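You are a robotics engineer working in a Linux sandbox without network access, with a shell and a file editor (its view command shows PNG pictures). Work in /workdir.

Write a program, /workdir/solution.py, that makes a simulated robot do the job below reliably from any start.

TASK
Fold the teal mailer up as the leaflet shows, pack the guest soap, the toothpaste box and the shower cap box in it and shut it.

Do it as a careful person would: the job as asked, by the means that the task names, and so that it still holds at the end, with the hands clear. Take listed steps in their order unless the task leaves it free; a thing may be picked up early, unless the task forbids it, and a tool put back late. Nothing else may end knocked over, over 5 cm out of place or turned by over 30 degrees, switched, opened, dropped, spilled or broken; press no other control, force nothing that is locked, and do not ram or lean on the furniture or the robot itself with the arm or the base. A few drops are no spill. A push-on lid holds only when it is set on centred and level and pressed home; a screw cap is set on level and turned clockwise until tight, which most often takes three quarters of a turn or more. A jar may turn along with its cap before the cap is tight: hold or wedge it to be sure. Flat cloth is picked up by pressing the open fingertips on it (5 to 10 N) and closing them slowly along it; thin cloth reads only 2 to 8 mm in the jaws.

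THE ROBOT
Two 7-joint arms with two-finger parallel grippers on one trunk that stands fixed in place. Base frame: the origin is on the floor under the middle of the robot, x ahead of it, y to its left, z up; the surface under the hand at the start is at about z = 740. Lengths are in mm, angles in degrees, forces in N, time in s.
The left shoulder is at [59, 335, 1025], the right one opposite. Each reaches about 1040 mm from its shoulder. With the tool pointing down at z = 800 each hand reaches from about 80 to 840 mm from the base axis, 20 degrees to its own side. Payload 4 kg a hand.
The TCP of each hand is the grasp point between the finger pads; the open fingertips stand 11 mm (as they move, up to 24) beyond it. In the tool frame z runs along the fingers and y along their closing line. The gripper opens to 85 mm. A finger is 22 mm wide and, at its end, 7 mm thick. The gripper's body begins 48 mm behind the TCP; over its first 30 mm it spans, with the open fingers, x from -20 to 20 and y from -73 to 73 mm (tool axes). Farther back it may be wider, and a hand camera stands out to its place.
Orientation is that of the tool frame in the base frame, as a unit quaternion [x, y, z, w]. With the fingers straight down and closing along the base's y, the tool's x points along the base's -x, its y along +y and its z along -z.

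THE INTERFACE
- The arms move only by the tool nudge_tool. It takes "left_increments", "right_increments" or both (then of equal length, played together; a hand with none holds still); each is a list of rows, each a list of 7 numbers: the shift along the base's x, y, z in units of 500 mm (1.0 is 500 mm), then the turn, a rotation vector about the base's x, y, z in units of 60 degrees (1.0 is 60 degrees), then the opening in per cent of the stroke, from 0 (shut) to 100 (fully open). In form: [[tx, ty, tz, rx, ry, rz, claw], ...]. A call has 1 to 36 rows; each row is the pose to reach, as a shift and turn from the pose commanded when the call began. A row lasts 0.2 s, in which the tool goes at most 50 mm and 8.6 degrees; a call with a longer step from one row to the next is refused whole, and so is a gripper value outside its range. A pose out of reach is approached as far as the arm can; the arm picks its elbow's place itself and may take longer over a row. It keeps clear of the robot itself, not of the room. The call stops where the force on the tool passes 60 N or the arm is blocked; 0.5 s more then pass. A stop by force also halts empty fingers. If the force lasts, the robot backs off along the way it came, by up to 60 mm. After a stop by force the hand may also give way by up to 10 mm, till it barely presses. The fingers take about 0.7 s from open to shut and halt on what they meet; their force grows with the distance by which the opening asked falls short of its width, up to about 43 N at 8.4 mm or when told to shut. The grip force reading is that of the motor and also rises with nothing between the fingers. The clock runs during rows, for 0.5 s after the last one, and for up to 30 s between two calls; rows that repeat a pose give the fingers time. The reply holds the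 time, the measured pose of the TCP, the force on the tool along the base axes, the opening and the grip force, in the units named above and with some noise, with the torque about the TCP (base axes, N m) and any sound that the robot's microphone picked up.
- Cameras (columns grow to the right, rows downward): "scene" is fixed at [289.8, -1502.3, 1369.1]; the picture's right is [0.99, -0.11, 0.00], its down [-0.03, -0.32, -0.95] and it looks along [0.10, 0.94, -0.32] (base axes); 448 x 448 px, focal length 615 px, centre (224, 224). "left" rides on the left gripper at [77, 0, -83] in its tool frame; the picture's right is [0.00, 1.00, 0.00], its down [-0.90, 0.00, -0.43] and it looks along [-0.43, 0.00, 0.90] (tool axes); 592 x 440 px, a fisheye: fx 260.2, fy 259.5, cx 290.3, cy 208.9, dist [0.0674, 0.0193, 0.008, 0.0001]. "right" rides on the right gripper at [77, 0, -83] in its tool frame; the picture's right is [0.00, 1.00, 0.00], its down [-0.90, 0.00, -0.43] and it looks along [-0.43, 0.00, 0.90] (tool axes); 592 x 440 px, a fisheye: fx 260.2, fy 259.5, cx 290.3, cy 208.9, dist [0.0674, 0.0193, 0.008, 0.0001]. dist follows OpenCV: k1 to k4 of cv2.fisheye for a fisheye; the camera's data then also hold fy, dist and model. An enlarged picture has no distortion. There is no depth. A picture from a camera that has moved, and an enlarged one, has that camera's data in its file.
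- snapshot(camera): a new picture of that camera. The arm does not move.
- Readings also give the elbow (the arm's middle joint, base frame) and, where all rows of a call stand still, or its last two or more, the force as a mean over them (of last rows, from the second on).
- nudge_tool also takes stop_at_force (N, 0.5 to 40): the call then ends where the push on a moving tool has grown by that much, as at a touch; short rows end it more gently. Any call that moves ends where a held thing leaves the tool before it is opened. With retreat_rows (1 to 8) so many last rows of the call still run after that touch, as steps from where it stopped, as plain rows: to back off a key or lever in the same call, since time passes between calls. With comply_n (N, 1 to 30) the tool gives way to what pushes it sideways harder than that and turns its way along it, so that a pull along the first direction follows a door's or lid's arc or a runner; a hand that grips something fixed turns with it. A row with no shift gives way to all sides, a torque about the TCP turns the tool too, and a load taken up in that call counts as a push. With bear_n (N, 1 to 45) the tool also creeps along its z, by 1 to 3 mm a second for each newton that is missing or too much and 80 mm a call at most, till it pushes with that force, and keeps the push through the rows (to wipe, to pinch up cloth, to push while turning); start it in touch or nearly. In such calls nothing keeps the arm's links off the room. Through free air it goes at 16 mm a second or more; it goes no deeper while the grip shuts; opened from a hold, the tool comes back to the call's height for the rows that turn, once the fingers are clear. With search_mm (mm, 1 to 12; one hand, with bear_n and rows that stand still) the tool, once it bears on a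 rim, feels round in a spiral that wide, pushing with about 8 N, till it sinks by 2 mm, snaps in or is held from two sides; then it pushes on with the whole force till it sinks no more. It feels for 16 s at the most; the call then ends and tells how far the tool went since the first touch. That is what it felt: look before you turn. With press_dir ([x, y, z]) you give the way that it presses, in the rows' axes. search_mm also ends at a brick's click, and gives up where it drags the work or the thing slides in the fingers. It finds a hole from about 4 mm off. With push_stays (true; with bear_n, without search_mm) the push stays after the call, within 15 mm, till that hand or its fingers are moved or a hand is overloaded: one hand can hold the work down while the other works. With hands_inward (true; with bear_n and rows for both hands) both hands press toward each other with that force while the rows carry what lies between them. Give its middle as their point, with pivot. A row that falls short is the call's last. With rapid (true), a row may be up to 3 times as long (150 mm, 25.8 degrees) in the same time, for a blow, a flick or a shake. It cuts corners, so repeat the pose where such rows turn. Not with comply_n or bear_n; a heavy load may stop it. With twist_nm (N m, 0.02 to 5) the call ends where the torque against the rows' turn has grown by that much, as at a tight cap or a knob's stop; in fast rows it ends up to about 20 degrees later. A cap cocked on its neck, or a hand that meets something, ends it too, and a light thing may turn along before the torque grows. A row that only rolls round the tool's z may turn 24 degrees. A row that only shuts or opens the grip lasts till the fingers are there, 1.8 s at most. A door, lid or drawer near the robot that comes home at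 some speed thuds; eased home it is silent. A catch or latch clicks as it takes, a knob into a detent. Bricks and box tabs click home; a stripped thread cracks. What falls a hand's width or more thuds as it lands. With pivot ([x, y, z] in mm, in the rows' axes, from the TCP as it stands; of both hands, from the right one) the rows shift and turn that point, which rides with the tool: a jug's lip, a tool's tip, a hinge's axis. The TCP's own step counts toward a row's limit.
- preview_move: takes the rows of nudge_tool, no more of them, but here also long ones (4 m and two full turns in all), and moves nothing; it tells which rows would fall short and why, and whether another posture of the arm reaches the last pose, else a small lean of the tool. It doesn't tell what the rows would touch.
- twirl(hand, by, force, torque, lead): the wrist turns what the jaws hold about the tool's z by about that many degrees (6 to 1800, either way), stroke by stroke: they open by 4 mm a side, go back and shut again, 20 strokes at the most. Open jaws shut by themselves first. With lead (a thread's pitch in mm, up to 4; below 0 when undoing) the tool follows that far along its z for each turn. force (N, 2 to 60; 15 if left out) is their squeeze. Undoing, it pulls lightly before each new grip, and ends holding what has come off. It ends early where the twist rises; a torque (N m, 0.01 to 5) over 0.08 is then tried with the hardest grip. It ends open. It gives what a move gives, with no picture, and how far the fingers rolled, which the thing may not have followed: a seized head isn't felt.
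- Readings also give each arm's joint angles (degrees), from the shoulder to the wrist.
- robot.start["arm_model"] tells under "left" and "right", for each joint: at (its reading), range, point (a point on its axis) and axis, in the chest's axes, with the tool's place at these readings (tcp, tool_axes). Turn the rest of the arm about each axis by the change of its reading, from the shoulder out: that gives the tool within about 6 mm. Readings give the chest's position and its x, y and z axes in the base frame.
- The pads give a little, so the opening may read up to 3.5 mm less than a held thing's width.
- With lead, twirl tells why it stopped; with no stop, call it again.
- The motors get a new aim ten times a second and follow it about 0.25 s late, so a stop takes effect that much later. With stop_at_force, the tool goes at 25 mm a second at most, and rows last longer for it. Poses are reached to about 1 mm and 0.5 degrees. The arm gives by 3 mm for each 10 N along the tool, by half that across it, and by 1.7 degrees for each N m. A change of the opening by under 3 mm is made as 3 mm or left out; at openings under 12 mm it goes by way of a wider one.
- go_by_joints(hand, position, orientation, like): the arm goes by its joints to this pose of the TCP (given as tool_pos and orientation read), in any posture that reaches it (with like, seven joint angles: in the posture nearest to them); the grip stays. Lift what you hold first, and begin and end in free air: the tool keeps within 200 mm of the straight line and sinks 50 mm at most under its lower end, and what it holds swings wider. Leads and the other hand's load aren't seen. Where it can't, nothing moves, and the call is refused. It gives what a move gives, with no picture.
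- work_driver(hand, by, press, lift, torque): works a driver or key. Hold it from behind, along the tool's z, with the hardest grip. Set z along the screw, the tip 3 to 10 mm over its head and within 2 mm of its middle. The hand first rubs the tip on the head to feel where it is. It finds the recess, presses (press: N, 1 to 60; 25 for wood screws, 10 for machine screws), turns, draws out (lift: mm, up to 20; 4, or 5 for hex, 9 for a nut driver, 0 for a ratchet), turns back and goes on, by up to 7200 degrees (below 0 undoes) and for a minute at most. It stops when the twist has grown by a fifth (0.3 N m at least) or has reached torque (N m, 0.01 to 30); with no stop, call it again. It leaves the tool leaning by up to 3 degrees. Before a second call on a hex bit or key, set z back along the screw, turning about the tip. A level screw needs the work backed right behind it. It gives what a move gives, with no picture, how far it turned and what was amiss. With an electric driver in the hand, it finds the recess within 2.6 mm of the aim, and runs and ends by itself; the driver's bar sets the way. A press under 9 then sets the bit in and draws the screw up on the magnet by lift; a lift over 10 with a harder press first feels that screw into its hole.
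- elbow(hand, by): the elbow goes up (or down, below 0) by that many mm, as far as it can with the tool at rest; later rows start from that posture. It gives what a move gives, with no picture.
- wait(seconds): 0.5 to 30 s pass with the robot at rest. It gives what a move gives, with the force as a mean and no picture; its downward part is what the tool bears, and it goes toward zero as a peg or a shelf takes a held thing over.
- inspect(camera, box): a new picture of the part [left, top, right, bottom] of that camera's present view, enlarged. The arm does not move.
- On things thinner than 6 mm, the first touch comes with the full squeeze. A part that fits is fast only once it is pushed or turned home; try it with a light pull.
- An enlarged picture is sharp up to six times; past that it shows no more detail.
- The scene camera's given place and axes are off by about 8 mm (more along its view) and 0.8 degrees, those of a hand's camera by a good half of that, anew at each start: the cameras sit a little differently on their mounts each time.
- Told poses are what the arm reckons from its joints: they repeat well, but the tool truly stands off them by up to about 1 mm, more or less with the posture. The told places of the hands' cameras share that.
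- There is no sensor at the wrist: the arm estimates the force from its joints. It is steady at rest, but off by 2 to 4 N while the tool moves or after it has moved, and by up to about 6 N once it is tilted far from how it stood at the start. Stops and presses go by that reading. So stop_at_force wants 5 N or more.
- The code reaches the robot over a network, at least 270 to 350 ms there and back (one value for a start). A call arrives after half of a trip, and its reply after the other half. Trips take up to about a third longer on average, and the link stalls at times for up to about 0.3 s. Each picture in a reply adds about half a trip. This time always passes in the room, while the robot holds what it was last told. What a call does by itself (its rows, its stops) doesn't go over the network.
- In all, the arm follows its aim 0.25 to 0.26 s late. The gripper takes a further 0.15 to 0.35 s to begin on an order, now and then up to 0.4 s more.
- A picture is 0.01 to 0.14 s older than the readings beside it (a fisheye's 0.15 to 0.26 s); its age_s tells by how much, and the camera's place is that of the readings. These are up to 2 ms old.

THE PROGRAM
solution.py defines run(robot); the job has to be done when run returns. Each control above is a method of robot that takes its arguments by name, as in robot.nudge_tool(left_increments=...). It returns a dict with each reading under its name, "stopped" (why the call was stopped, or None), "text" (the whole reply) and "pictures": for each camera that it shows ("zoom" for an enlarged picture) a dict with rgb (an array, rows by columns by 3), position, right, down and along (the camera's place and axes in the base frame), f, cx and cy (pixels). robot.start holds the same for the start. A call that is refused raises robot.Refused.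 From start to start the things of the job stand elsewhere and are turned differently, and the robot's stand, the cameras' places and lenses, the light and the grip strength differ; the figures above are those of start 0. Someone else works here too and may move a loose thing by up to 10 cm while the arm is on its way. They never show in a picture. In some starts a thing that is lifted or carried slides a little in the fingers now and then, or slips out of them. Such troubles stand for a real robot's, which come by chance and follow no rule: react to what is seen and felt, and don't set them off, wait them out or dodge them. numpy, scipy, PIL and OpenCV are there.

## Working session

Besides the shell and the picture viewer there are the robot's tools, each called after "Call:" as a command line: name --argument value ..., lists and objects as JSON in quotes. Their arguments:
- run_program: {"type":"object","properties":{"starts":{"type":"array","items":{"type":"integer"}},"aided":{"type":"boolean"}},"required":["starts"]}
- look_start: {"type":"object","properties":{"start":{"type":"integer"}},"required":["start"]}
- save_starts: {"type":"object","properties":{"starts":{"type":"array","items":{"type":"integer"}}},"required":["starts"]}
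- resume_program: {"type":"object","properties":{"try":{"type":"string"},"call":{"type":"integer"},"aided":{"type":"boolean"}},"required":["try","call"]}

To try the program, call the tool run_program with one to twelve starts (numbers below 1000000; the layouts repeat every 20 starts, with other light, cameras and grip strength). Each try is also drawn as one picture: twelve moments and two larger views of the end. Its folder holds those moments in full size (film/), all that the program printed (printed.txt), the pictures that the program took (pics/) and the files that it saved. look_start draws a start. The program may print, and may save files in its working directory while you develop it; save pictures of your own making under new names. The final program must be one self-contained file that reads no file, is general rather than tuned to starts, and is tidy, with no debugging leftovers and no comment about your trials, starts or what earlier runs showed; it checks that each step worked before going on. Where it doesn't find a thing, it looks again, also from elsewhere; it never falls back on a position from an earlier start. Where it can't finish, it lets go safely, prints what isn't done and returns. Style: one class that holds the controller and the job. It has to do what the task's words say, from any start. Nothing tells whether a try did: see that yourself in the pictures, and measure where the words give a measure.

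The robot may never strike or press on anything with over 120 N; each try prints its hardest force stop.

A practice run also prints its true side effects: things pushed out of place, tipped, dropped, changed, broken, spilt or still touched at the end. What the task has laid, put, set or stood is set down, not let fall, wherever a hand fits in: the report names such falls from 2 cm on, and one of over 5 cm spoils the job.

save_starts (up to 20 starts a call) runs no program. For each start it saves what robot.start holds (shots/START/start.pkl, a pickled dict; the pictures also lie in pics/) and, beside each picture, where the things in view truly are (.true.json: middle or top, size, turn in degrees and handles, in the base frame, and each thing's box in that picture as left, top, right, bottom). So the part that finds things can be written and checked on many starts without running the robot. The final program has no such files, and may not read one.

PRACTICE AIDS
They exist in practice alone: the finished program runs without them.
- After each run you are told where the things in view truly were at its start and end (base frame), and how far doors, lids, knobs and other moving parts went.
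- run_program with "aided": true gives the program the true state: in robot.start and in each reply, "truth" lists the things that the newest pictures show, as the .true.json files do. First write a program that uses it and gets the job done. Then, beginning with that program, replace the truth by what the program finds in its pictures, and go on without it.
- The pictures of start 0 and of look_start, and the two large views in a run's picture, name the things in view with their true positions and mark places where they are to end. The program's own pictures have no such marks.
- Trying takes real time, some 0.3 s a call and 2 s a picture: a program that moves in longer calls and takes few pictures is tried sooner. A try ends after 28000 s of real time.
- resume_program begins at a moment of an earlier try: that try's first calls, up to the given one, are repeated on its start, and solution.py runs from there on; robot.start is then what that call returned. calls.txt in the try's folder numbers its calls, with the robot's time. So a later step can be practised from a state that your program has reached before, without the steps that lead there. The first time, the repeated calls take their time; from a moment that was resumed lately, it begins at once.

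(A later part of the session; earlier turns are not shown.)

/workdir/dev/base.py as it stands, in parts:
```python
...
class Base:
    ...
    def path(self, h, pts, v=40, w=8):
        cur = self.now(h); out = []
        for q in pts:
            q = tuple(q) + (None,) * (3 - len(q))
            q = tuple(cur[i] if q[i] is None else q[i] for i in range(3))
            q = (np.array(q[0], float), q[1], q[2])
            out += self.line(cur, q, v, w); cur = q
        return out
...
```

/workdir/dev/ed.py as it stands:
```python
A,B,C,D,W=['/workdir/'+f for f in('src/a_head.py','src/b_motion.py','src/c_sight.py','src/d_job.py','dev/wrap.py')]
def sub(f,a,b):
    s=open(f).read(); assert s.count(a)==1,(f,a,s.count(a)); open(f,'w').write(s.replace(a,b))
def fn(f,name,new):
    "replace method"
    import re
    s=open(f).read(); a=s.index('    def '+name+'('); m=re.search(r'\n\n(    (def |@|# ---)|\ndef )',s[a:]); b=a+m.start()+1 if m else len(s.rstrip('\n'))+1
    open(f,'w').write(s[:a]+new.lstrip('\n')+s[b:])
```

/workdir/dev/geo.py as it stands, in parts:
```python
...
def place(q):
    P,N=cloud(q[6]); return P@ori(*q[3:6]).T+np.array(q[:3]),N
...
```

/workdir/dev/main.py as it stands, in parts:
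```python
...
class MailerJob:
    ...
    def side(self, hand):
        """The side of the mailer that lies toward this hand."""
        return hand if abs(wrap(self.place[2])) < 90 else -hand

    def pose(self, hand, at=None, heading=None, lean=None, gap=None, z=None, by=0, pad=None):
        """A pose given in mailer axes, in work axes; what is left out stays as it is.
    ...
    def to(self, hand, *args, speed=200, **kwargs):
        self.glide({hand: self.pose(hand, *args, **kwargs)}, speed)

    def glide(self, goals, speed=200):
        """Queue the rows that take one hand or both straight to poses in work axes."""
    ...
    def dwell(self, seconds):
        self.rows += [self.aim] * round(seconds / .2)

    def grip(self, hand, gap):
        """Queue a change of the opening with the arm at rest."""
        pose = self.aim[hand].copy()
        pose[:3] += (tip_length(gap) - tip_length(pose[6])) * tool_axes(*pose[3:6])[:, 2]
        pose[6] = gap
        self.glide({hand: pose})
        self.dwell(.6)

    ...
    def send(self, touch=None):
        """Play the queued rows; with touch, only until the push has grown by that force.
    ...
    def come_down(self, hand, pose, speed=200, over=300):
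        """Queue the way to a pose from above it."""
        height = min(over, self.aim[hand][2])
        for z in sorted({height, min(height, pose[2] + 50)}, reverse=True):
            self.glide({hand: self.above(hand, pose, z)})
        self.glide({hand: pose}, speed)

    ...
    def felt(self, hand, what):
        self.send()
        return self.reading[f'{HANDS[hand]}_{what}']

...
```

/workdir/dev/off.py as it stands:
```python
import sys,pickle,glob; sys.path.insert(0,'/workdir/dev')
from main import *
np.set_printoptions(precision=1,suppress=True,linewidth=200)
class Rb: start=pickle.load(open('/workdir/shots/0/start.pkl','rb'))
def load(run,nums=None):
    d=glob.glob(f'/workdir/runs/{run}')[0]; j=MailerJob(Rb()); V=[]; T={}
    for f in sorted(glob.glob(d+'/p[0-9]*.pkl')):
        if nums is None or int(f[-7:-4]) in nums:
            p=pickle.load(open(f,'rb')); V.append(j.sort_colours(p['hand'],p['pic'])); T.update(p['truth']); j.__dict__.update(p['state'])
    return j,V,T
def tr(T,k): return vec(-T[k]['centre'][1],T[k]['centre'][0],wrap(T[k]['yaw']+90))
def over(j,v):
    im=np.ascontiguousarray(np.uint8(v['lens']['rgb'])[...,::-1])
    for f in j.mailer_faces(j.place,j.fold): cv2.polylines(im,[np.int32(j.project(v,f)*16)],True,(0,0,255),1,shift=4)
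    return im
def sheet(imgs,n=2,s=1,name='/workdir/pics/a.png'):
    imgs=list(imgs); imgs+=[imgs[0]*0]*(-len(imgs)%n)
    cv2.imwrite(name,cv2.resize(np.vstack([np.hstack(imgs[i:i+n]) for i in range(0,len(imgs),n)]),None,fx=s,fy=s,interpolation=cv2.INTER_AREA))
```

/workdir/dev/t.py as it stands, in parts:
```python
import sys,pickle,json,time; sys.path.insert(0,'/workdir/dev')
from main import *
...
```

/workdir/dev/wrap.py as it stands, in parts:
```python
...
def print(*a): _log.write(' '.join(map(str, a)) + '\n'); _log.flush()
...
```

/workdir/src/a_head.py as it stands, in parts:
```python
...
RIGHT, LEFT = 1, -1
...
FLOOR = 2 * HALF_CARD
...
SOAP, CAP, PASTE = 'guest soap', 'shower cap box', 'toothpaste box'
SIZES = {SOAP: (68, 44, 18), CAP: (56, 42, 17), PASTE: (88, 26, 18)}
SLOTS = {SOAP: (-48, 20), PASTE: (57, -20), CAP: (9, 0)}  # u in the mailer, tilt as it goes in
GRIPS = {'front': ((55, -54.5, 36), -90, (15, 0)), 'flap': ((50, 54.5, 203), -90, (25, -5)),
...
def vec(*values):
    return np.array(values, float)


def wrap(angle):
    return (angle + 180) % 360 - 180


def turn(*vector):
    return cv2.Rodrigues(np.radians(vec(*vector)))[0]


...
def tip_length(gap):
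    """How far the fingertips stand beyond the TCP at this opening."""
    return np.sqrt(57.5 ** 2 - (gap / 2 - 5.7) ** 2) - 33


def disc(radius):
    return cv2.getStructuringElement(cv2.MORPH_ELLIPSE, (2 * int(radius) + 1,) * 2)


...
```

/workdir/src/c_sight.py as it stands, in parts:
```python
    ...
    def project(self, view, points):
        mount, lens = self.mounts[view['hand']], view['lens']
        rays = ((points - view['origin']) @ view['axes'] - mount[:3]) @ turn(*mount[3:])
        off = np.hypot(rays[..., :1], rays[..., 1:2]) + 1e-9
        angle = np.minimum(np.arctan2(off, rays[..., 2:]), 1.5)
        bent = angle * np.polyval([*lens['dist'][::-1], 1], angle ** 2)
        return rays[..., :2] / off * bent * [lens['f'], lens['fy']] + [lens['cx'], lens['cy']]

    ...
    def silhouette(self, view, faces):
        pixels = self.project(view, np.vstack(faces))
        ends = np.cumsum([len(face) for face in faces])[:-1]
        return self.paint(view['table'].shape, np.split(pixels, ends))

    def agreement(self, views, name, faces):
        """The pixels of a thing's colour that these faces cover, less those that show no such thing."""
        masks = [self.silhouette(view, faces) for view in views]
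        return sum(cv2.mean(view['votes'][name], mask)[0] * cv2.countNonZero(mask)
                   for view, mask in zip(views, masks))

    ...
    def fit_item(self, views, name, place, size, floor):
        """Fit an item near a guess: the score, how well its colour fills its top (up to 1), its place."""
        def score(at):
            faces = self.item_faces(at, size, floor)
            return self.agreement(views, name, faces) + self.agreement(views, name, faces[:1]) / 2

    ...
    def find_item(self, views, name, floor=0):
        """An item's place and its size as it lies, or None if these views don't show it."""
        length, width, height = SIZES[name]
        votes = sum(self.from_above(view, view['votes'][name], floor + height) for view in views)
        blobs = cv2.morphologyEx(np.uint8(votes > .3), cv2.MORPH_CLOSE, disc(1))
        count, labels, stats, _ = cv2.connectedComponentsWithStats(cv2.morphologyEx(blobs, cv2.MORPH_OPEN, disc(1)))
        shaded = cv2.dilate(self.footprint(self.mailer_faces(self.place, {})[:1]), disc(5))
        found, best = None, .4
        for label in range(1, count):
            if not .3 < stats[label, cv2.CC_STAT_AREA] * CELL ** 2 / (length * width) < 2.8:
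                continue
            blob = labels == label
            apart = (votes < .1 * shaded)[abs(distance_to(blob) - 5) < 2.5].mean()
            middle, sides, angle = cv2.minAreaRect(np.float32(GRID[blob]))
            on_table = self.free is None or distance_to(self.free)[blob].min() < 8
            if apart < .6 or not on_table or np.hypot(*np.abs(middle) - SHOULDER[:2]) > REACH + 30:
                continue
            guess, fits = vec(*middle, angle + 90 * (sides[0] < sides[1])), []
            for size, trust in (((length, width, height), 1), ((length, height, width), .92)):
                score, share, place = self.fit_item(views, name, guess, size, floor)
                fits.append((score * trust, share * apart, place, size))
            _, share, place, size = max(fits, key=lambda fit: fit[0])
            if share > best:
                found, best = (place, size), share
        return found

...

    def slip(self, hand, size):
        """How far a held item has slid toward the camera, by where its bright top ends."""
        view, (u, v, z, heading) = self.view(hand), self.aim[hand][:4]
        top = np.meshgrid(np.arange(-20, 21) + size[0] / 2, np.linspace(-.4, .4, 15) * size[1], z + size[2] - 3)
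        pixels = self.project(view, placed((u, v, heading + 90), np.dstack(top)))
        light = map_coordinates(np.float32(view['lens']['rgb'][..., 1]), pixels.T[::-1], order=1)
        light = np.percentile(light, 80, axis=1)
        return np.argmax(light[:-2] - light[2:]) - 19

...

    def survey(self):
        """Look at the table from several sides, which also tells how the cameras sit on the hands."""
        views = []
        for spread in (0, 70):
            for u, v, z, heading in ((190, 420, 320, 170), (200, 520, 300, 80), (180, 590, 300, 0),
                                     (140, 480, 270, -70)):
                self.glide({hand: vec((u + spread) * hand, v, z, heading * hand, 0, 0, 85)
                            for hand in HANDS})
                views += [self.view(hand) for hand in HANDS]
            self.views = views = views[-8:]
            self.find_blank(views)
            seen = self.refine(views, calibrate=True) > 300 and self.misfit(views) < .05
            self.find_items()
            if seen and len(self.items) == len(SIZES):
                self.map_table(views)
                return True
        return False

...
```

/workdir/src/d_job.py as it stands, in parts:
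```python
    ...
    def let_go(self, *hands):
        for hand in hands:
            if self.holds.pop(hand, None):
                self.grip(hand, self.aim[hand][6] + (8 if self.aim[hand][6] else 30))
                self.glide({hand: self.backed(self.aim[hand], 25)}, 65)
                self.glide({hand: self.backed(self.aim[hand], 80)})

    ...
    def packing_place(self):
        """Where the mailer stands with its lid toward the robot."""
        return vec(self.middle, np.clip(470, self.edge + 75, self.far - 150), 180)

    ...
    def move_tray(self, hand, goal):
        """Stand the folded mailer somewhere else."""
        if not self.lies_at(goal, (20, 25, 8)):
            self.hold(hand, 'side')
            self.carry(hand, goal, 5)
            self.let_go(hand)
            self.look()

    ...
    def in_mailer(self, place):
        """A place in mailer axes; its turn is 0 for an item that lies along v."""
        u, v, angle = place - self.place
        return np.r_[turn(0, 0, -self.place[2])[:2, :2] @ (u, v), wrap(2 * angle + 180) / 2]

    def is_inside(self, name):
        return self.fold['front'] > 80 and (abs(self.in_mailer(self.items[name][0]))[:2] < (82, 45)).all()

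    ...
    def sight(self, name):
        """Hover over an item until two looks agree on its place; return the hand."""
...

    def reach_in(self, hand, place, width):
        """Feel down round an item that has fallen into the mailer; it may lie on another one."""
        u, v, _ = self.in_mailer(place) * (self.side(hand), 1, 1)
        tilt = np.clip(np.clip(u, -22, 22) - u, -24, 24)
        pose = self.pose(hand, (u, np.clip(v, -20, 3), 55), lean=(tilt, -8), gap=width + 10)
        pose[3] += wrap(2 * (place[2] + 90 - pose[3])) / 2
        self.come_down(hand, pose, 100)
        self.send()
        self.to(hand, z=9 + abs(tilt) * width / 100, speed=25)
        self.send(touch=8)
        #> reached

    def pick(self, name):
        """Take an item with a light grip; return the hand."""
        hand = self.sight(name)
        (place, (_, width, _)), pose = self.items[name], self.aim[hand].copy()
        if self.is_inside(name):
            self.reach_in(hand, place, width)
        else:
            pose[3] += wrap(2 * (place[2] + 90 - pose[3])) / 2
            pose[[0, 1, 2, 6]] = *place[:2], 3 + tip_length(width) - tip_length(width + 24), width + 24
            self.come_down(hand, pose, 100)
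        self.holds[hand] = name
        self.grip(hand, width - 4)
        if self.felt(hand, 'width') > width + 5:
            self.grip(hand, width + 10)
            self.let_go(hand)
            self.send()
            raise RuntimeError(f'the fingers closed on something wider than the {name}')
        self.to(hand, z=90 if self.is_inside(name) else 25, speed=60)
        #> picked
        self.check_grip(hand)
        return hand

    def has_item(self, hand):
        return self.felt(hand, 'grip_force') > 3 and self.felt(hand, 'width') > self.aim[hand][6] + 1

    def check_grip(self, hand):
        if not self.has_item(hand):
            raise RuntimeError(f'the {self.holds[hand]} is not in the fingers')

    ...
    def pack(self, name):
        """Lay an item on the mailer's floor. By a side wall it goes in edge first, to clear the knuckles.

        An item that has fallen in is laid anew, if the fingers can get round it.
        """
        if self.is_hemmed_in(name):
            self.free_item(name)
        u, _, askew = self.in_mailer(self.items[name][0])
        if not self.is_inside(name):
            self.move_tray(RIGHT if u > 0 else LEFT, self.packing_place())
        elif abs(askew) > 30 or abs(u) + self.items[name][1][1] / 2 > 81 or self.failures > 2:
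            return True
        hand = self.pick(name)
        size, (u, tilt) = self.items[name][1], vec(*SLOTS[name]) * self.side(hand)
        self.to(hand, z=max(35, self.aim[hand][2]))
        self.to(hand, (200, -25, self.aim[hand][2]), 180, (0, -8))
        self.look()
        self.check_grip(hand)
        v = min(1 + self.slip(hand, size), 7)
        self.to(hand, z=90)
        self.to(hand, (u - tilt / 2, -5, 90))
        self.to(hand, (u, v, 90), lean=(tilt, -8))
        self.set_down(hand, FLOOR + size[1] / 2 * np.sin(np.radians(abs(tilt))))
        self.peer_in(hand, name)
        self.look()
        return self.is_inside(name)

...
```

```bash
cd /workdir && cat > /tmp/e.py <<'E'
import sys; sys.path.insert(0,'/workdir/dev')
from ed import *
sub(A,"SLOTS = {SOAP: (-48, 20), PASTE: (57, -20), CAP: (9, 0)}","SLOTS = {SOAP: (-50, 20), PASTE: (58, -20), CAP: (8, 0)}")
sub(W,'''    def survey(self):''','''    def slip(self, hand, size):
        s = super().slip(hand, size); k = self.holds[hand][:2]
        if k in DROP:
            u, z, tilt = DROP.pop(k); self.to(hand, z=90); self.to(hand, (u, -5, 90)); self.to(hand, (u, -5, z), lean=(tilt, -8)); self.dwell(.4); self.send()
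            self.grip(hand, self.aim[hand][6]+12); self.send(); raise RuntimeError('injected drop')
        return s
    def survey(self):''')
s=open('/workdir/dev/mk').read()
s=s.replace("TCAP={o.get('cap',1300)}","TCAP={o.get('cap',1300)}; DROP={drop}").replace("st,first,n=","drop={d[:2]:list(map(float,d.split(':')[1:])) for d in o.get('drop','').split(',') if d}\nst,first,n=")
open('/workdir/dev/mk','w').write(s)
E
python3 /tmp/e.py && dev/mk say=1 from=041_start7:13 last=14 drop=to:46:90:0,sh:35:90:0
```

```text
resume runs/041_start7 call 140
```

Call:
resume_program --try "041_start7" --call 140 --aided true

```text
start 7: the program ran to its end; ended at 593 s after 74 calls; force stops 0; side effects: gb cap was dropped, not set down; shower cap box was let fall 6 cm into its place; picture: runs/043_start7/film.png
truly, at the start (base frame, mm): teal mailer middle [504.0, 117.0, 741.0], turned -138.0 degrees; guest soap middle [411.0, 361.0, 749.0], turned 101.0 degrees; teal mailer inside top [506.0, 114.0, 743.0], turned -138.0 degrees; toothpaste box middle [472.0, -327.0, 749.0], turned -165.0 degrees; shower cap box middle [541.0, 372.0, 748.0], turned 41.0 degrees; teal mailer right lid wing middle [535.0, -84.0, 741.0], turned to 0.0 degrees (shut 90.0, open 0.0); teal mailer right back ear middle [471.0, -25.0, 741.0], turned to 0.0 degrees (shut 90.0, open 0.0); teal mailer lid middle [617.0, -10.0, 741.0], turned to -0.0 degrees (shut 90.0, open 0.0); teal mailer tuck flap middle [671.0, -71.0, 741.0], turned to -0.0 degrees (shut 90.0, open 0.0); teal mailer back wall middle [561.0, 53.0, 741.0], turned to -0.0 degrees (shut 90.0, open 0.0); teal mailer right outer wall middle [407.0, 30.0, 741.0], turned to -0.0 degrees (shut 90.0,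 open 0.0); teal mailer right wall top middle [381.0, 7.0, 741.0], turned to 0.0 degrees (shut 90.0, open 0.0); teal mailer right inner wall middle [355.0, -16.0, 741.0], turned to 0.0 degrees (shut 90.0, open 0.0); teal mailer left front ear middle [536.0, 259.0, 741.0], turned to -0.0 degrees (shut 90.0, open 0.0); teal mailer left lid wing middle [700.0, 63.0, 741.0], turned to 0.0 degrees (shut 90.0, open 0.0); teal mailer left back ear middle [649.0, 133.0, 741.0], turned to 0.0 degrees (shut 90.0, open 0.0)
truly, at the end (base frame, mm): teal mailer middle [467.0, -32.0, 741.0], turned 90.0 degrees; guest soap middle [470.0, -85.0, 752.0], turned 179.0 degrees; teal mailer inside top [463.0, -32.0, 743.0], turned 90.0 degrees; toothpaste box middle [465.0, 29.0, 752.0], turned 178.0 degrees; shower cap box middle [476.0, -29.0, 764.0], turned 6.0 degrees; teal mailer left lid wing middle [414.0, -142.0, 858.0], turned to 0.1 degrees (shut 90.0, open 0.0); teal mailer right lid wing middle [413.0, 78.0, 858.0], turned to 0.0 degrees (shut 90.0, open 0.0); teal mailer tuck flap middle [417.0, -32.0, 938.0], turned to 1.4 degrees (shut 90.0, open 0.0); teal mailer left wall top middle [467.0, -127.0, 804.0], turned to 93.0 degrees (shut 90.0, open 0.0); teal mailer right wall top middle [466.0, 64.0, 804.0], turned to 92.0 degrees (shut 90.0, open 0.0); teal mailer lid middle [414.0, -32.0, 857.0], turned to 2.7 degrees (shut 90.0, open 0.0); teal mailer left outer wall middle [467.0, -130.0, 773.0], turned to 89.6 degrees (shut 90.0, open 0.0); teal mailer right outer wall middle [466.0, 67.0, 773.0], turned to 89.6 degrees (shut 90.0, open 0.0); teal mailer left inner wall middle [467.0, -123.0, 773.0], turned to 86.3 degrees (shut 90.0, open 0.0); teal mailer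 right inner wall middle [466.0, 60.0, 773.0], turned to 87.3 degrees (shut 90.0, open 0.0); teal mailer back wall middle [412.0, -32.0, 773.0], turned to 89.4 degrees (shut 90.0, open 0.0)
truly, parts that move: teal mailer right lid wing turns from 90 (shut) to 0 (open) degrees: 0 at the start, 0 to 0 on the way, 0 at the end; teal mailer right back ear turns from 90 (shut) to 0 (open) degrees: 0 at the start, 0 to 89.9 on the way, 89.8 at the end; teal mailer lid turns from 90 (shut) to 0 (open) degrees: -0 at the start, -0 to 2.8 on the way, 2.7 at the end; teal mailer tuck flap turns from 90 (shut) to 0 (open) degrees: -0 at the start, -0 to 1.4 on the way, 1.4 at the end; teal mailer back wall turns from 90 (shut) to 0 (open) degrees: -0 at the start, -0 to 89.4 on the way, 89.4 at the end; teal mailer right outer wall turns from 90 (shut) to 0 (open) degrees: -0 at the start, -0 to 89.6 on the way, 89.6 at the end; teal mailer right wall top turns from 90 (shut) to 0 (open) degrees: 0 at the start, 0 to 92 on the way, 92 at the end; teal mailer right inner wall turns from 90 (shut) to 0 (open) degrees: 0 at the start, 0 to 87.3 on the way, 87.3 at the end
```

```bash
cd /workdir && dev/lg 7 13 14 | cut -c1-120
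```

```text
== runs/043_start7 02:46
STEP 13 pack the toothpaste box #140 t=452 real=0
 item #142 toothpaste (408,560,90) err(-1.0,-1.5,0.0) z0/0
 item #144 toothpaste (408,560,89) err(-1.0,-1.0,-0.8) z0/0
 picked #146 R(378,-89,26) F(1,-2,-2) w26 g12
 look #148 (33,466,180) mis0.011 err(2.6,-0.9,0.1)
Trouble while trying to pack the toothpaste box: injected drop
 look #154 (30,468,180) mis0.017 err(0.3,0.5,0.5)
 item #154 soap None
 item #154 cap None
 item #154 toothpaste (60,468,87) err(-18.0,-5.0,-3.0) z21/0
 item #156 toothpaste (82,469,91) err(4.0,-4.0,0.8) z21/3
 item #158 toothpaste (82,468,90) err(3.5,-5.5,0.0) z21/3
 !160 stopped in row 8 (right hand): the force on the tool changed by as much as was asked; the commanded pose now lies 
 reached #160 R(50,0,30) F(1,1,0) w36 g0
 picked #162 R(51,1,90) F(0,1,-4) w28 g17
 look #164 (34,466,180) mis0.011 err(3.0,-0.8,-0.1)
 !167 stopped in row 17 (right hand): the force on the tool changed by as much as was asked; the commanded pose now lies
 set #167 R(-57,7,18) F(0,1,-2) w28 g16
 !168 stopped in row 2 (right hand): the force on the tool changed by as much as was asked; the commanded pose now lies 
 set #168 R(-57,7,18) F(0,0,-1) w28 g16
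 !169 stopped in row 2 (right hand): the force on the tool changed by as much as was asked; the commanded pose now lies 
 set #169 R(-57,7,17) F(1,-1,-1) w28 g18
 item #171 toothpaste (-30,464,88) err(-0.5,-1.0,0.5) z3/3
 look #174 (32,468,180) mis0.019 err(1.4,0.6,0.4)
STEP 14 pack the shower cap box #174 t=512 real=57
 item #176 cap (-373,540,130) err(-1.0,-1.5,-0.5) z-1/0
 item #178 cap (-373,539,132) err(-0.5,-2.0,1.0) z-1/0
 picked #180 L(404,-75,26) F(2,0,-3) w42 g11
 look #182 (31,468,181) mis0.023 err(-0.1,0.6,0.8)
Trouble while trying to pack the shower cap box: injected drop
 look #188 (32,468,180) mis0.022 err(1.3,0.9,0.5)
 item #188 soap (78,468,90) ON SIDE err(-4.5,-1.5,-2.0) z3/0
 item #188 cap (27,475,106) ON SIDE err(-2.0,-1.0,10.5) z15/0 tilt90
 item #188 toothpaste (-23,464,94) ON SIDE err(7.0,-1.0,6.5) z3/0
 item #190 cap (20,470,90) err(-8.8,-6.0,-5.5) z15/3 tilt90
 item #192 cap (22,470,86) err(-6.6,-6.0,-9.8) z15/3 tilt90
 item #194 cap (22,470,86) err(-6.6,-6.0,-9.8) z15/3 tilt90
 !196 stopped in row 10 (left hand): the force on the tool changed by as much as was asked; the commanded pose now lies 
 reached #196 L(10,-3,14) F(1,0,-3) w52 g0
 picked #198 L(10,-3,91) F(2,0,-2) w38 g0
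Trouble while trying to pack the shower cap box: the shower cap box is not in the fingers
 look #201 (32,468,180) mis0.021 err(1.4,1.1,0.4)
 item #201 soap (76,468,90) ON SIDE err(-7.0,-2.0,-2.0) z3/0
 item #201 cap (26,476,96) ON SIDE err(-3.0,0.0,0.0) z15/0 tilt90
 item #201 toothpaste (-22,468,90) ON SIDE err(7.0,3.0,2.0) z3/0
 item #203 cap (32,470,96) err(3.2,-6.0,0.3) z15/3 tilt90
 item #205 cap (27,470,118) err(-2.2,-5.5,22.2) z15/3 tilt90
 item #207 cap (29,471,122) err(-0.4,-4.8,26.1) z15/3 tilt90
 !209 stopped in row 10 (left hand): the force on the tool changed by as much as was asked; the commanded pose now lies 
 reached #209 L(2,-3,21) F(0,0,-1) w53 g0
 picked #211 L(4,-2,90) F(2,0,-1) w38 g0
Trouble while trying to pack the shower cap box: the shower cap box is not in the fingers
 look #214 (32,468,180) mis0.021 err(0.3,0.7,0.4)
 item #214 soap (78,470,102) ON SIDE err(-7.0,0.0,13.0) z3/0
 item #214 cap (28,474,105) ON SIDE err(-1.0,-2.0,9.0) z15/0 tilt90
 item #214 toothpaste (-24,463,94) ON SIDE err(5.2,-2.2,6.2) z3/0
HALT last
END #214 t=592 real=115 02:46:35
```

```bash
cd /workdir && cat > /tmp/a.py <<'E'
import sys; sys.path.insert(0,'dev')
from off import *
ims=[]
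for n in (158,190,207):
    j,V,T=load('043_start7',[n]); v=V[0]
    c=j.project(v,vec(*j.place[:2],10)).astype(int)
    im=np.uint8(v['lens']['rgb'])[...,::-1]
    m=np.dstack([v['votes'][k]>0 for k in (PASTE,CAP,SOAP)]).astype(np.uint8)*255
    for x in (im,m): ims.append(cv2.resize(x[c[1]-55:c[1]+55,c[0]-90:c[0]+90],None,fx=2.4,fy=2.4,interpolation=cv2.INTER_CUBIC))
sheet(ims[::2]+ims[1::2],3)
E
python3 /tmp/a.py
```

```text
(no output)
```

View /workdir/pics/a.png

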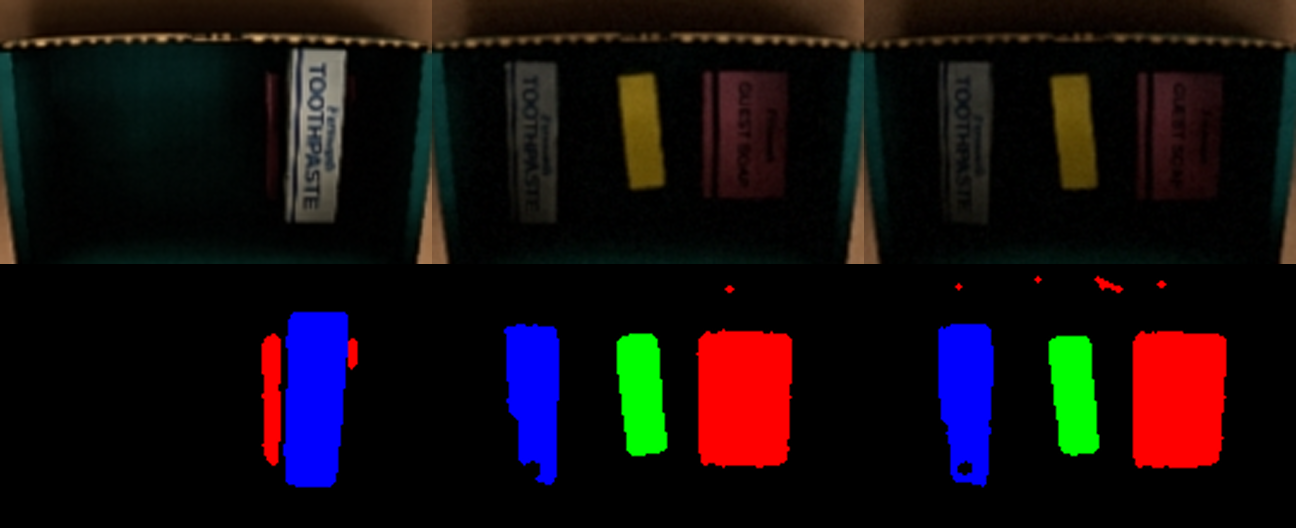

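```bash
cd /workdir && cat > /tmp/e.py <<'E'
import sys; sys.path.insert(0,'/workdir/dev')
from ed import *
fn(C,'agreement','''
    def agreement(self, views, name, faces, doubt=0):
        """The pixels of a thing's colour that these faces cover, less those that show no such thing."""
        masks = [self.silhouette(view, faces) for view in views]
        return sum((cv2.mean(view['votes'][name], mask)[0] - doubt) * cv2.countNonZero(mask)
                   for view, mask in zip(views, masks))
''')
sub(C,"return self.agreement(views, name, faces) + self.agreement(views, name, faces[:1]) / 2","return self.agreement(views, name, faces, .25) + self.agreement(views, name, faces[:1]) / 2")
E
cat > dev/items.py <<'E'
import sys,re; sys.path.insert(0,'/workdir/dev')
from off import *
from multiprocessing import Pool
cv2.setNumThreads(1)
N={'soap':SOAP,'cap':CAP,'toothpaste':PASTE}
jobs=[]
for d in sorted(glob.glob('/workdir/runs/03[89]*')+glob.glob('/workdir/runs/04*')):
    k=0
    if not glob.glob(d+'/log.txt'): continue
    for l in open(d+'/log.txt'):
        if l.startswith('STEP'): k=int(l.split()[1])
        m=re.match(r' +item #(\d+) (\w+) .* z-?\d+/(\d)',l)
        if m and k>=12: jobs.append((d.split('/')[-1],int(m[1]),N[m[2]],int(m[3])))
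def f(a):
    run,n,name,fl=a; j,V,T=load(run,[n])
    if fl==0 and T[name]['centre'][2]>750: return
    r=j.find_item(V,name,FLOOR if fl else 0)
    if not r: return a,None
    sh=j.fit_item(V,name,r[0],r[1],FLOOR if fl else 0)[1]
    d=r[0]-tr(T,name); d[2]=wrap(2*d[2])/2
    d[:2]=turn(0,0,-r[0][2])[:2,:2]@d[:2]
    return a,d,sh,(r[1]!=SIZES[name])!=(T[name].get('tilt',0)>45)
R=[r for r in Pool(4).map(f,jobs) if r]
print('none',[r[0] for r in R if r[1] is None])
for fl in (0,3):
    for name in SIZES:
        S=[r for r in R if r[0][2:]==(name,fl) and r[1] is not None]; D=np.array([r[1] for r in S])
        print(fl,name[:6],len(S),'rms',np.sqrt((D**2).mean(0)),'max',abs(D).max(0),'share',np.round(100*np.sort([r[2] for r in S])[:4]),'wrong side',sum(r[3] for r in S))
E
dev/mk >/dev/null; python3 dev/items.py; python3 /tmp/e.py; dev/mk >/dev/null; python3 dev/items.py
```

```text
none []
0 guest  26 rms [2.6 2.1 0.8] max [11.   9.5  1.5] share [99. 99. 99. 99.] wrong side 0
0 shower 36 rms [1.4 1.3 1.2] max [3. 3. 3.] share [97. 98. 98. 99.] wrong side 0
0 toothp 34 rms [ 4.4  7.9 15.2] max [22.9 45.7 88.4] share [85. 94. 94. 95.] wrong side 0
3 guest  11 rms [1.1 1.  2.2] max [2. 2. 4.] share [99. 99. 99. 99.] wrong side 0
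3 shower 16 rms [3.5 3.5 9.5] max [ 6.4  8.8 26.1] share [49. 50. 50. 51.] wrong side 6
3 toothp 14 rms [2.2 1.6 1. ] max [5.5 3.9 2. ] share [89. 92. 92. 93.] wrong side 0
none []
0 guest  26 rms [2.4 2.1 0.8] max [11.   9.5  1.5] share [99. 99. 99. 99.] wrong side 0
0 shower 36 rms [1.5 1.2 1.2] max [3. 3. 3.] share [97. 98. 98. 99.] wrong side 0
0 toothp 34 rms [ 4.3  7.9 15. ] max [21.  45.7 87.7] share [86. 94. 94. 95.] wrong side 0
3 guest  11 rms [1.1 1.1 2.5] max [2.5 2.  4. ] share [99. 99. 99. 99.] wrong side 0
3 shower 16 rms [1.  0.7 1.3] max [2.  2.  2.7] share [95. 96. 96. 96.] wrong side 0
3 toothp 14 rms [2.1 1.6 1.1] max [5.5 3.9 2. ] share [91. 92. 92. 94.] wrong side 0
```

```bash
cd /workdir && cat > /tmp/e.py <<'E'
import sys; sys.path.insert(0,'/workdir/dev')
from ed import *
sub(A,'''def disc(radius):''','''def postures(name):
    """An item's length, width and height as it lies flat and as it lies on its side."""
    length, width, height = SIZES[name]
    return (length, width, height), (length, height, width)


def disc(radius):''')
sub(C,"for size, trust in (((length, width, height), 1), ((length, height, width), .92)):","for size, trust in zip(postures(name), (1, .92)):")
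fn(D,'reach_in','''
    def reach_in(self, hand, place, gap):
        """Feel down round an item that has fallen into the mailer; it may lie on another one."""
        u, v, askew = self.in_mailer(place) * (self.side(hand), 1, self.side(hand))
        tilt = np.clip((abs(u) + gap / 2 - 57) / 47, 0, 14 / max(gap, 36))
        at = np.clip(u, gap / 2 - 81, 81 - gap / 2), np.clip(v, -20, 3), 80
        lean = -np.sign(u) * np.degrees(tilt), -8
        self.come_down(hand, self.pose(hand, at, 180 + np.clip(askew, -40, 40), lean, gap))
        self.send()
        self.to(hand, z=FLOOR + max(3, 1 + (gap / 2 + 5) * tilt), speed=25)
        self.send(touch=8)
        #> reached

    def close_on(self, hand, name):
        """Close just under an item's width or, if nothing is felt there, under its height."""
        self.holds[hand], gap = name, self.aim[hand][6]
        for size in postures(name):
            self.grip(hand, min(gap, size[1] - 4))
            if self.has_item(hand):
                break
        if not self.has_item(hand) or self.felt(hand, 'width') > size[1] + 5:
            self.grip(hand, gap)
            self.let_go(hand)
            self.send()
            raise RuntimeError(f'the grip on the {name} missed')
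        self.items[name] = self.items[name][0], size
''')
fn(D,'pick','''
    def pick(self, name):
        """Take an item with a light grip; return the hand."""
        hand = self.sight(name)
        (place, (_, width, _)), pose = self.items[name], self.aim[hand].copy()
        if self.is_inside(name):
            self.reach_in(hand, place, width + 9)
        else:
            gap = SIZES[name][1] + 24
            pose[3] += wrap(2 * (place[2] + 90 - pose[3])) / 2
            pose[[0, 1, 2, 6]] = *place[:2], 3 + tip_length(width) - tip_length(gap), gap
            self.come_down(hand, pose, 100)
        self.close_on(hand, name)
        self.to(hand, z=90 if self.is_inside(name) else 25, speed=60)
        #> picked
        self.check_grip(hand)
        return hand
''')
sub(D,'''        u, _, askew = self.in_mailer(self.items[name][0])
        if not self.is_inside(name):
            self.move_tray(RIGHT if u > 0 else LEFT, self.packing_place())
        elif abs(askew) > 30 or abs(u) + self.items[name][1][1] / 2 > 81 or self.failures > 2:
            return True
''','''        if not self.is_inside(name):
            self.move_tray(LEFT if self.items[name][0][0] > self.place[0] else RIGHT, self.packing_place())
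        elif self.failures > 3:
            print(f'The {name} stays where it fell into the mailer.')
            return True
''')
E
python3 /tmp/e.py && sed -i 's/| grep -v .stopped in row.\*left the tool./| grep -v "^ *!.*stopped in row.*\\(left the tool\\|as was asked\\)"/' dev/lg && tail -1 dev/lg && dev/mk say=1 from=041_start7:13 last=14 drop=to:-58:80:-20,sh:60:90:0
```

```text
awk -v a=${2:-0} -v b=${3:-99} '/^STEP/{k=$2} k>=a&&k<=b' $d/log.txt | grep -v "^ *!.*stopped in row.*\(left the tool\|as was asked\)" | sed -E 's/ mis0.00[0-9]//; s/  +/ /g; s/-0([,)])/0\1/g; /^ (look|item|survey)/!s/ err\([^)]*\)//' | head -${4:-60} | cut -c1-170
resume runs/041_start7 call 140
```

Call:
resume_program --try "041_start7" --call 140 --aided true

```text
start 7: the program ran to its end; ended at 580 s after 70 calls; force stops 0; side effects: none; picture: runs/044_start7/film.png
truly, at the start (base frame, mm): teal mailer middle [504.0, 117.0, 741.0], turned -138.0 degrees; guest soap middle [411.0, 361.0, 749.0], turned 101.0 degrees; teal mailer inside top [506.0, 114.0, 743.0], turned -138.0 degrees; toothpaste box middle [472.0, -327.0, 749.0], turned -165.0 degrees; shower cap box middle [541.0, 372.0, 748.0], turned 41.0 degrees; teal mailer right lid wing middle [535.0, -84.0, 741.0], turned to 0.0 degrees (shut 90.0, open 0.0); teal mailer right back ear middle [471.0, -25.0, 741.0], turned to 0.0 degrees (shut 90.0, open 0.0); teal mailer lid middle [617.0, -10.0, 741.0], turned to -0.0 degrees (shut 90.0, open 0.0); teal mailer tuck flap middle [671.0, -71.0, 741.0], turned to -0.0 degrees (shut 90.0, open 0.0); teal mailer back wall middle [561.0, 53.0, 741.0], turned to -0.0 degrees (shut 90.0, open 0.0); teal mailer right outer wall middle [407.0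, 30.0, 741.0], turned to -0.0 degrees (shut 90.0, open 0.0); teal mailer right wall top middle [381.0, 7.0, 741.0], turned to 0.0 degrees (shut 90.0, open 0.0); teal mailer right inner wall middle [355.0, -16.0, 741.0], turned to 0.0 degrees (shut 90.0, open 0.0); teal mailer left front ear middle [536.0, 259.0, 741.0], turned to -0.0 degrees (shut 90.0, open 0.0); teal mailer left lid wing middle [700.0, 63.0, 741.0], turned to 0.0 degrees (shut 90.0, open 0.0); teal mailer left back ear middle [649.0, 133.0, 741.0], turned to 0.0 degrees (shut 90.0, open 0.0)
truly, at the end (base frame, mm): teal mailer middle [467.0, -31.0, 741.0], turned 90.0 degrees; guest soap middle [469.0, -83.0, 752.0], turned -180.0 degrees; teal mailer inside top [463.0, -31.0, 743.0], turned 90.0 degrees; toothpaste box middle [461.0, 29.0, 752.0], turned -177.0 degrees; shower cap box middle [484.0, -22.0, 751.0], turned 0.0 degrees; teal mailer left lid wing middle [414.0, -141.0, 858.0], turned to 0.1 degrees (shut 90.0, open 0.0); teal mailer right lid wing middle [413.0, 79.0, 858.0], turned to 0.0 degrees (shut 90.0, open 0.0); teal mailer tuck flap middle [417.0, -31.0, 938.0], turned to 1.4 degrees (shut 90.0, open 0.0); teal mailer left wall top middle [467.0, -126.0, 804.0], turned to 93.0 degrees (shut 90.0, open 0.0); teal mailer right wall top middle [466.0, 65.0, 804.0], turned to 92.0 degrees (shut 90.0, open 0.0); teal mailer lid middle [413.0, -31.0, 857.0], turned to 2.8 degrees (shut 90.0, open 0.0); teal mailer right outer wall middle [466.0, 68.0, 773.0], turned to 89.6 degrees (shut 90.0, open 0.0); teal mailer left outer wall middle [467.0, -129.0, 773.0], turned to 89.6 degrees (shut 90.0, open 0.0); teal mailer right inner wall middle [466.0, 61.0, 773.0], turned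 to 87.3 degrees (shut 90.0, open 0.0); teal mailer left inner wall middle [467.0, -122.0, 773.0], turned to 86.3 degrees (shut 90.0, open 0.0); teal mailer back wall middle [412.0, -31.0, 773.0], turned to 89.4 degrees (shut 90.0, open 0.0)
truly, parts that move: teal mailer right lid wing turns from 90 (shut) to 0 (open) degrees: 0 at the start, 0 to 0 on the way, 0 at the end; teal mailer right back ear turns from 90 (shut) to 0 (open) degrees: 0 at the start, 0 to 89.9 on the way, 89.9 at the end; teal mailer lid turns from 90 (shut) to 0 (open) degrees: -0 at the start, -0 to 2.8 on the way, 2.8 at the end; teal mailer tuck flap turns from 90 (shut) to 0 (open) degrees: -0 at the start, -0 to 1.4 on the way, 1.4 at the end; teal mailer back wall turns from 90 (shut) to 0 (open) degrees: -0 at the start, -0 to 89.4 on the way, 89.4 at the end; teal mailer right outer wall turns from 90 (shut) to 0 (open) degrees: -0 at the start, -0 to 89.6 on the way, 89.6 at the end; teal mailer right wall top turns from 90 (shut) to 0 (open) degrees: 0 at the start, 0 to 92 on the way, 92 at the end; teal mailer right inner wall turns from 90 (shut) to 0 (open) degrees: 0 at the start, 0 to 87.3 on the way, 87.3 at the end
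```

```bash
cd /workdir && dev/lg 7 13 14 | grep -v '^ look' | cut -c1-120
```

```text
== runs/044_start7 03:02
STEP 13 pack the toothpaste box #140 t=452 real=0
 item #142 toothpaste (408,560,90) err(-1.0,-1.5,0.0) z0/0
 item #144 toothpaste (408,559,89) err(-1.0,-2.0,-0.8) z0/0
 picked #146 R(378,-87,26) F(0,-1,-2) w26 g12
 !150 right hand out of reach, approached as far as the arm can: row 11 (row 11: the arm would meet the other arm; short
 !151 right hand out of reach, approached as far as the arm can: row 1 (row 1: the arm would meet the other arm; short b
 !152 right hand out of reach, approached as far as the arm can: row 1 (row 1: the arm would meet the other arm; short b
 !153 right hand out of reach, approached as far as the arm can: row 1 (row 1: the arm would meet the other arm; short b
 !154 right hand out of reach, approached as far as the arm can: row 1 (row 1: the arm would meet the other arm; short b
 !155 right hand out of reach, approached as far as the arm can: row 1 (row 1: the arm would meet the other arm; short b
Trouble while trying to pack the toothpaste box: a pose is out of reach
 set #157 R(376,-93,2) F(1,0,1) w26 g11
 item #159 toothpaste (408,560,90) err(-0.5,-1.5,0.0) z0/0
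 item #162 soap (72,466,85) err(-7.0,-3.0,-7.2) z3/0
 item #162 cap None
 item #162 toothpaste None
 item #164 toothpaste (408,558,91) err(0.0,-4.5,0.8) z0/0
 item #166 toothpaste (408,560,90) err(-0.5,-2.0,0.0) z0/0
 picked #168 R(377,-89,26) F(-1,0,-3) w26 g12
 set #173 R(-58,7,12) F(1,0,1) w26 g12
 item #175 toothpaste (-24,459,88) err(0.0,-2.0,-1.5) z3/3
STEP 14 pack the shower cap box #178 t=518 real=62
 item #180 cap (-373,539,132) err(-0.5,-2.0,1.0) z-1/0
 item #182 cap (-372,538,130) err(-0.0,-3.0,-0.5) z-1/0
 picked #184 L(402,-74,26) F(1,1,-2) w42 g11
Trouble while trying to pack the shower cap box: injected drop
 item #192 soap (70,468,84) err(-8.5,-1.0,-8.0) z3/0
 item #192 cap (-16,476,94) ON SIDE err(12.0,1.0,4.8) z20/0
 item #192 toothpaste None
 item #194 cap (-32,470,90) err(-3.5,-5.0,1.0) z20/3
 item #196 cap (-32,470,90) err(-4.0,-5.0,1.0) z20/3
 reached #198 L(55,-3,12) F(1,-1,-1) w51 g0
 picked #200 L(56,-3,91) F(1,0,-2) w44 g18
 set #205 L(8,-13,6) F(1,-1,-2) w44 g18
 item #207 cap (22,483,89) err(0.0,-1.0,-0.8) z2/3
HALT last
END #210 t=579 real=114 03:02:20
```

```bash
cd /workdir && cat > /tmp/e.py <<'E'
import sys; sys.path.insert(0,'/workdir/dev')
from ed import *
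sub(D,'''        v = min(1 + self.slip(hand, size), 7)
        self.to(hand, z=90)
''','''        slid, play = self.slip(hand, size), (SIZES[PASTE][0] - size[0]) / 3
        v = min(1 + slid - np.clip(slid, -play, play), 7)
        self.glide({hand: self.pose(hand, z=90), -hand: self.pose(-hand, by=(60, 0, 0))})
''')
sub(W,"self.to(hand, z=90); self.to(hand, (u, -5, 90))","self.glide({hand: self.pose(hand, z=90), -hand: self.pose(-hand, by=(60, 0, 0))}); self.to(hand, (u, -5, 90))")
sub(W,"k = self.holds[hand][:2]","k = self.holds[hand][:2]; t = self.robot.T.get(self.holds[hand]); print('  slip', s, 'true', t and '%.0f' % (t['centre'][0]-self.aim[hand][1]))")
E
python3 /tmp/e.py && dev/mk say=1 from=041_start7:12 drop=gu:-50:80:20,to:-58:85:-20,sh:84:90:0
```

```text
resume runs/041_start7 call 124
```

Call:
resume_program --try "041_start7" --call 124 --aided true

```text
start 7: the program ran to its end; ended at 614 s after 109 calls; force stops 0; side effects: gb paste was dropped, not set down; toothpaste box was let fall 8 cm into its place; picture: runs/045_start7/film.png
truly, at the start (base frame, mm): teal mailer middle [504.0, 117.0, 741.0], turned -138.0 degrees; guest soap middle [411.0, 361.0, 749.0], turned 101.0 degrees; teal mailer inside top [506.0, 114.0, 743.0], turned -138.0 degrees; toothpaste box middle [472.0, -327.0, 749.0], turned -165.0 degrees; shower cap box middle [541.0, 372.0, 748.0], turned 41.0 degrees; teal mailer right lid wing middle [535.0, -84.0, 741.0], turned to 0.0 degrees (shut 90.0, open 0.0); teal mailer right back ear middle [471.0, -25.0, 741.0], turned to 0.0 degrees (shut 90.0, open 0.0); teal mailer lid middle [617.0, -10.0, 741.0], turned to -0.0 degrees (shut 90.0, open 0.0); teal mailer tuck flap middle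 [671.0, -71.0, 741.0], turned to -0.0 degrees (shut 90.0, open 0.0); teal mailer back wall middle [561.0, 53.0, 741.0], turned to -0.0 degrees (shut 90.0, open 0.0); teal mailer right outer wall middle [407.0, 30.0, 741.0], turned to -0.0 degrees (shut 90.0, open 0.0); teal mailer right wall top middle [381.0, 7.0, 741.0], turned to 0.0 degrees (shut 90.0, open 0.0); teal mailer right inner wall middle [355.0, -16.0, 741.0], turned to 0.0 degrees (shut 90.0, open 0.0); teal mailer left front ear middle [536.0, 259.0, 741.0], turned to -0.0 degrees (shut 90.0, open 0.0); teal mailer left lid wing middle [700.0, 63.0, 741.0], turned to 0.0 degrees (shut 90.0, open 0.0); teal mailer left back ear middle [649.0, 133.0, 741.0], turned to 0.0 degrees (shut 90.0, open 0.0)
truly, at the end (base frame, mm): teal mailer middle [471.0, -30.0, 741.0], turned 89.0 degrees; guest soap middle [471.0, -84.0, 752.0], turned -180.0 degrees; teal mailer inside top [467.0, -30.0, 743.0], turned 89.0 degrees; toothpaste box middle [479.0, 24.0, 752.0], turned -180.0 degrees; shower cap box middle [541.0, 372.0, 748.0], turned 41.0 degrees; teal mailer right lid wing middle [419.0, 81.0, 858.0], turned to 0.0 degrees (shut 90.0, open 0.0); teal mailer tuck flap middle [421.0, -29.0, 938.0], turned to 1.4 degrees (shut 90.0, open 0.0); teal mailer right wall top middle [472.0, 65.0, 805.0], turned to 89.8 degrees (shut 90.0, open 0.0); teal mailer lid middle [417.0, -29.0, 857.0], turned to 2.4 degrees (shut 90.0, open 0.0); teal mailer right inner wall middle [472.0, 61.0, 774.0], turned to 89.5 degrees (shut 90.0, open 0.0); teal mailer right outer wall middle [472.0, 68.0, 773.0], turned to 89.6 degrees (shut 90.0, open 0.0); teal mailer right front ear middle [503.0, 64.0, 772.0], turned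 to 89.5 degrees (shut 90.0, open 0.0); teal mailer front wall middle [525.0, -31.0, 773.0], turned to 89.4 degrees (shut 90.0, open 0.0); teal mailer back wall middle [416.0, -29.0, 773.0], turned to 89.5 degrees (shut 90.0, open 0.0); teal mailer left wall top middle [469.0, -125.0, 804.0], turned to 93.0 degrees (shut 90.0, open 0.0); teal mailer left lid wing middle [415.0, -139.0, 858.0], turned to 0.1 degrees (shut 90.0, open 0.0)
truly, parts that move: teal mailer right lid wing turns from 90 (shut) to 0 (open) degrees: 0 at the start, 0 to 0 on the way, 0 at the end; teal mailer right back ear turns from 90 (shut) to 0 (open) degrees: 0 at the start, -1.1 to 165 on the way, 89.5 at the end; teal mailer lid turns from 90 (shut) to 0 (open) degrees: -0 at the start, -0 to 14.1 on the way, 2.4 at the end; teal mailer tuck flap turns from 90 (shut) to 0 (open) degrees: -0 at the start, -0 to 7.3 on the way, 1.4 at the end; teal mailer back wall turns from 90 (shut) to 0 (open) degrees: -0 at the start, -0.6 to 89.5 on the way, 89.5 at the end; teal mailer right outer wall turns from 90 (shut) to 0 (open) degrees: -0 at the start, -0 to 90.4 on the way, 89.6 at the end; teal mailer right wall top turns from 90 (shut) to 0 (open) degrees: 0 at the start, 0 to 98.5 on the way, 89.8 at the end; teal mailer right inner wall turns from 90 (shut) to 0 (open) degrees: 0 at the start, 0 to 109.9 on the way, 89.5 at the end
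```

```bash
cd /workdir && dev/lg 7 12 14 70 | grep -v '^ look\|None' | cut -c1-110; dev/sm 045
```

```text
== runs/045_start7 03:41
STEP 12 pack the guest soap #124 t=418 real=0
 item #127 soap (-360,410,11) err(0.7,-0.8,0.0) z0/0
 item #129 soap (-361,410,11) err(0.3,-0.8,0.3) z0/0
 picked #131 L(393,55,26) F(3,-1,-2) w44 g18
 slip -2 true -0
Trouble while trying to pack the guest soap: injected drop
 item #139 soap (74,472,93) err(-7.0,-1.0,3.0) z3/0
 item #141 soap (80,471,90) err(-1.0,-2.0,0.0) z3/3
 item #143 soap (80,472,90) err(-1.0,-0.5,0.0) z3/3
 reached #145 R(50,-5,12) F(1,-1,2) w53 g0
 picked #147 R(50,-5,91) F(0,0,-4) w46 g18
 slip 3 true 1
Trouble while trying to pack the guest soap: stopped in row 7 (right hand): the held thing left the tool; the 
 item #154 soap (148,484,90) err(-3.0,0.0,-1.0) z0/0
 gripped #155 L(95,-9,41) F(3,0,3) w10 g31
 item #162 soap (150,484,90) err(-1.0,0.0,-1.0) z0/0
 item #164 soap (150,485,92) err(-1.0,1.0,0.5) z0/0
 picked #166 R(237,-13,26) F(1,-2,-2) w44 g18
 set #168 R(397,-23,3) F(2,-1,2) w44 g17
 item #170 soap (310,494,91) err(0.0,-0.5,0.8) z0/0
 gripped #171 L(95,-9,41) F(0,-2,1) w10 g31
 item #178 soap (310,495,91) err(-0.5,0.0,0.8) z0/0
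 item #180 soap (310,494,90) err(0.0,-1.0,0.0) z0/0
 picked #182 R(278,-26,26) F(0,-3,-3) w44 g18
 slip -1 true 3
 set #187 R(50,1,13) F(1,-3,-1) w44 g17
 item #189 soap (84,469,90) err(0.0,-2.0,0.0) z3/3
STEP 13 pack the toothpaste box #192 t=560 real=114
 item #194 toothpaste (408,561,88) err(-1.0,0.0,-1.5) z0/0
 item #196 toothpaste (408,559,90) err(-1.0,-2.0,0.0) z0/0
 picked #198 R(376,-93,25) F(-1,-2,-1) w26 g11
 slip 8 true 3
Trouble while trying to pack the toothpaste box: injected drop
 !204 right hand out of reach, approached as far as the arm can: row 8 (row 8: the arm would meet the other ar
 !205 right hand out of reach, approached as far as the arm can: row 1 (row 1: the arm would meet the other ar
 !206 right hand out of reach, approached as far as the arm can: row 1 (row 1: the arm would meet the other ar
 !207 right hand out of reach, approached as far as the arm can: row 1 (row 1: the arm would meet the other ar
 !208 right hand out of reach, approached as far as the arm can: row 1 (row 1: the arm would meet the other ar
 !209 right hand out of reach, approached as far as the arm can: row 1 (row 1: the arm would meet the other ar
Trouble while trying to pack the toothpaste box: a pose is out of reach
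 !210 right hand out of reach, approached as far as the arm can: row 1 (row 1: the arm would meet the other ar
 !211 right hand out of reach, approached as far as the arm can: row 1 (row 1: the arm would meet the other ar
 !212 right hand out of reach, approached as far as the arm can: row 1 (row 1: the arm would meet the other ar
 !213 right hand out of reach, approached as far as the arm can: row 1 (row 1: the arm would meet the other ar
 !214 right hand out of reach, approached as far as the arm can: row 1 (row 1: the arm would meet the other ar
 !215 right hand out of reach, approached as far as the arm can: row 1 (row 1: the arm would meet the other ar
Trouble while trying to pack the toothpaste box: a pose is out of reach
 !216 right hand out of reach, approached as far as the arm can: row 1 (row 1: the arm would meet the other ar
 !217 right hand out of reach, approached as far as the arm can: row 1 (row 1: the arm would meet the other ar
 !218 right hand out of reach, approached as far as the arm can: row 1 (row 1: the arm would meet the other ar
 !219 right hand out of reach, approached as far as the arm can: row 1 (row 1: the arm would meet the other ar
 !220 right hand out of reach, approached as far as the arm can: row 1 (row 1: the arm would meet the other ar
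 !221 right hand out of reach, approached as far as the arm can: row 1 (row 1: the arm would meet the other ar
Trouble while trying to pack the toothpaste box: a pose is out of reach
 !222 right hand out of reach, approached as far as the arm can: row 1 (row 1: the arm would meet the other ar
== runs/045_start7
12: pack the guest soap: injected drop
12: pack the guest soap: stopped in row 7 (right hand): the held thing left the tool; the commanded pose is now the measured one
13: pack the toothpaste box: injected drop
13: !204 right (row 8: the arm would meet the other arm; short by 28.0 mm and 0.0 degrees)
13: !205 right (row 1: the arm would meet the other arm; short by 18.0 mm and 0.0 degrees)
13: !206 right (row 1: the arm would meet the other arm; short by 19.0 mm and 0.0 degrees)
13: !207 right (row 1: the arm would meet the other arm; short by 19.0 mm and 0.0 degrees)
13: !208 right (row 1: the arm would meet the other arm; short by 19.0 mm and 0.0 degrees)
```

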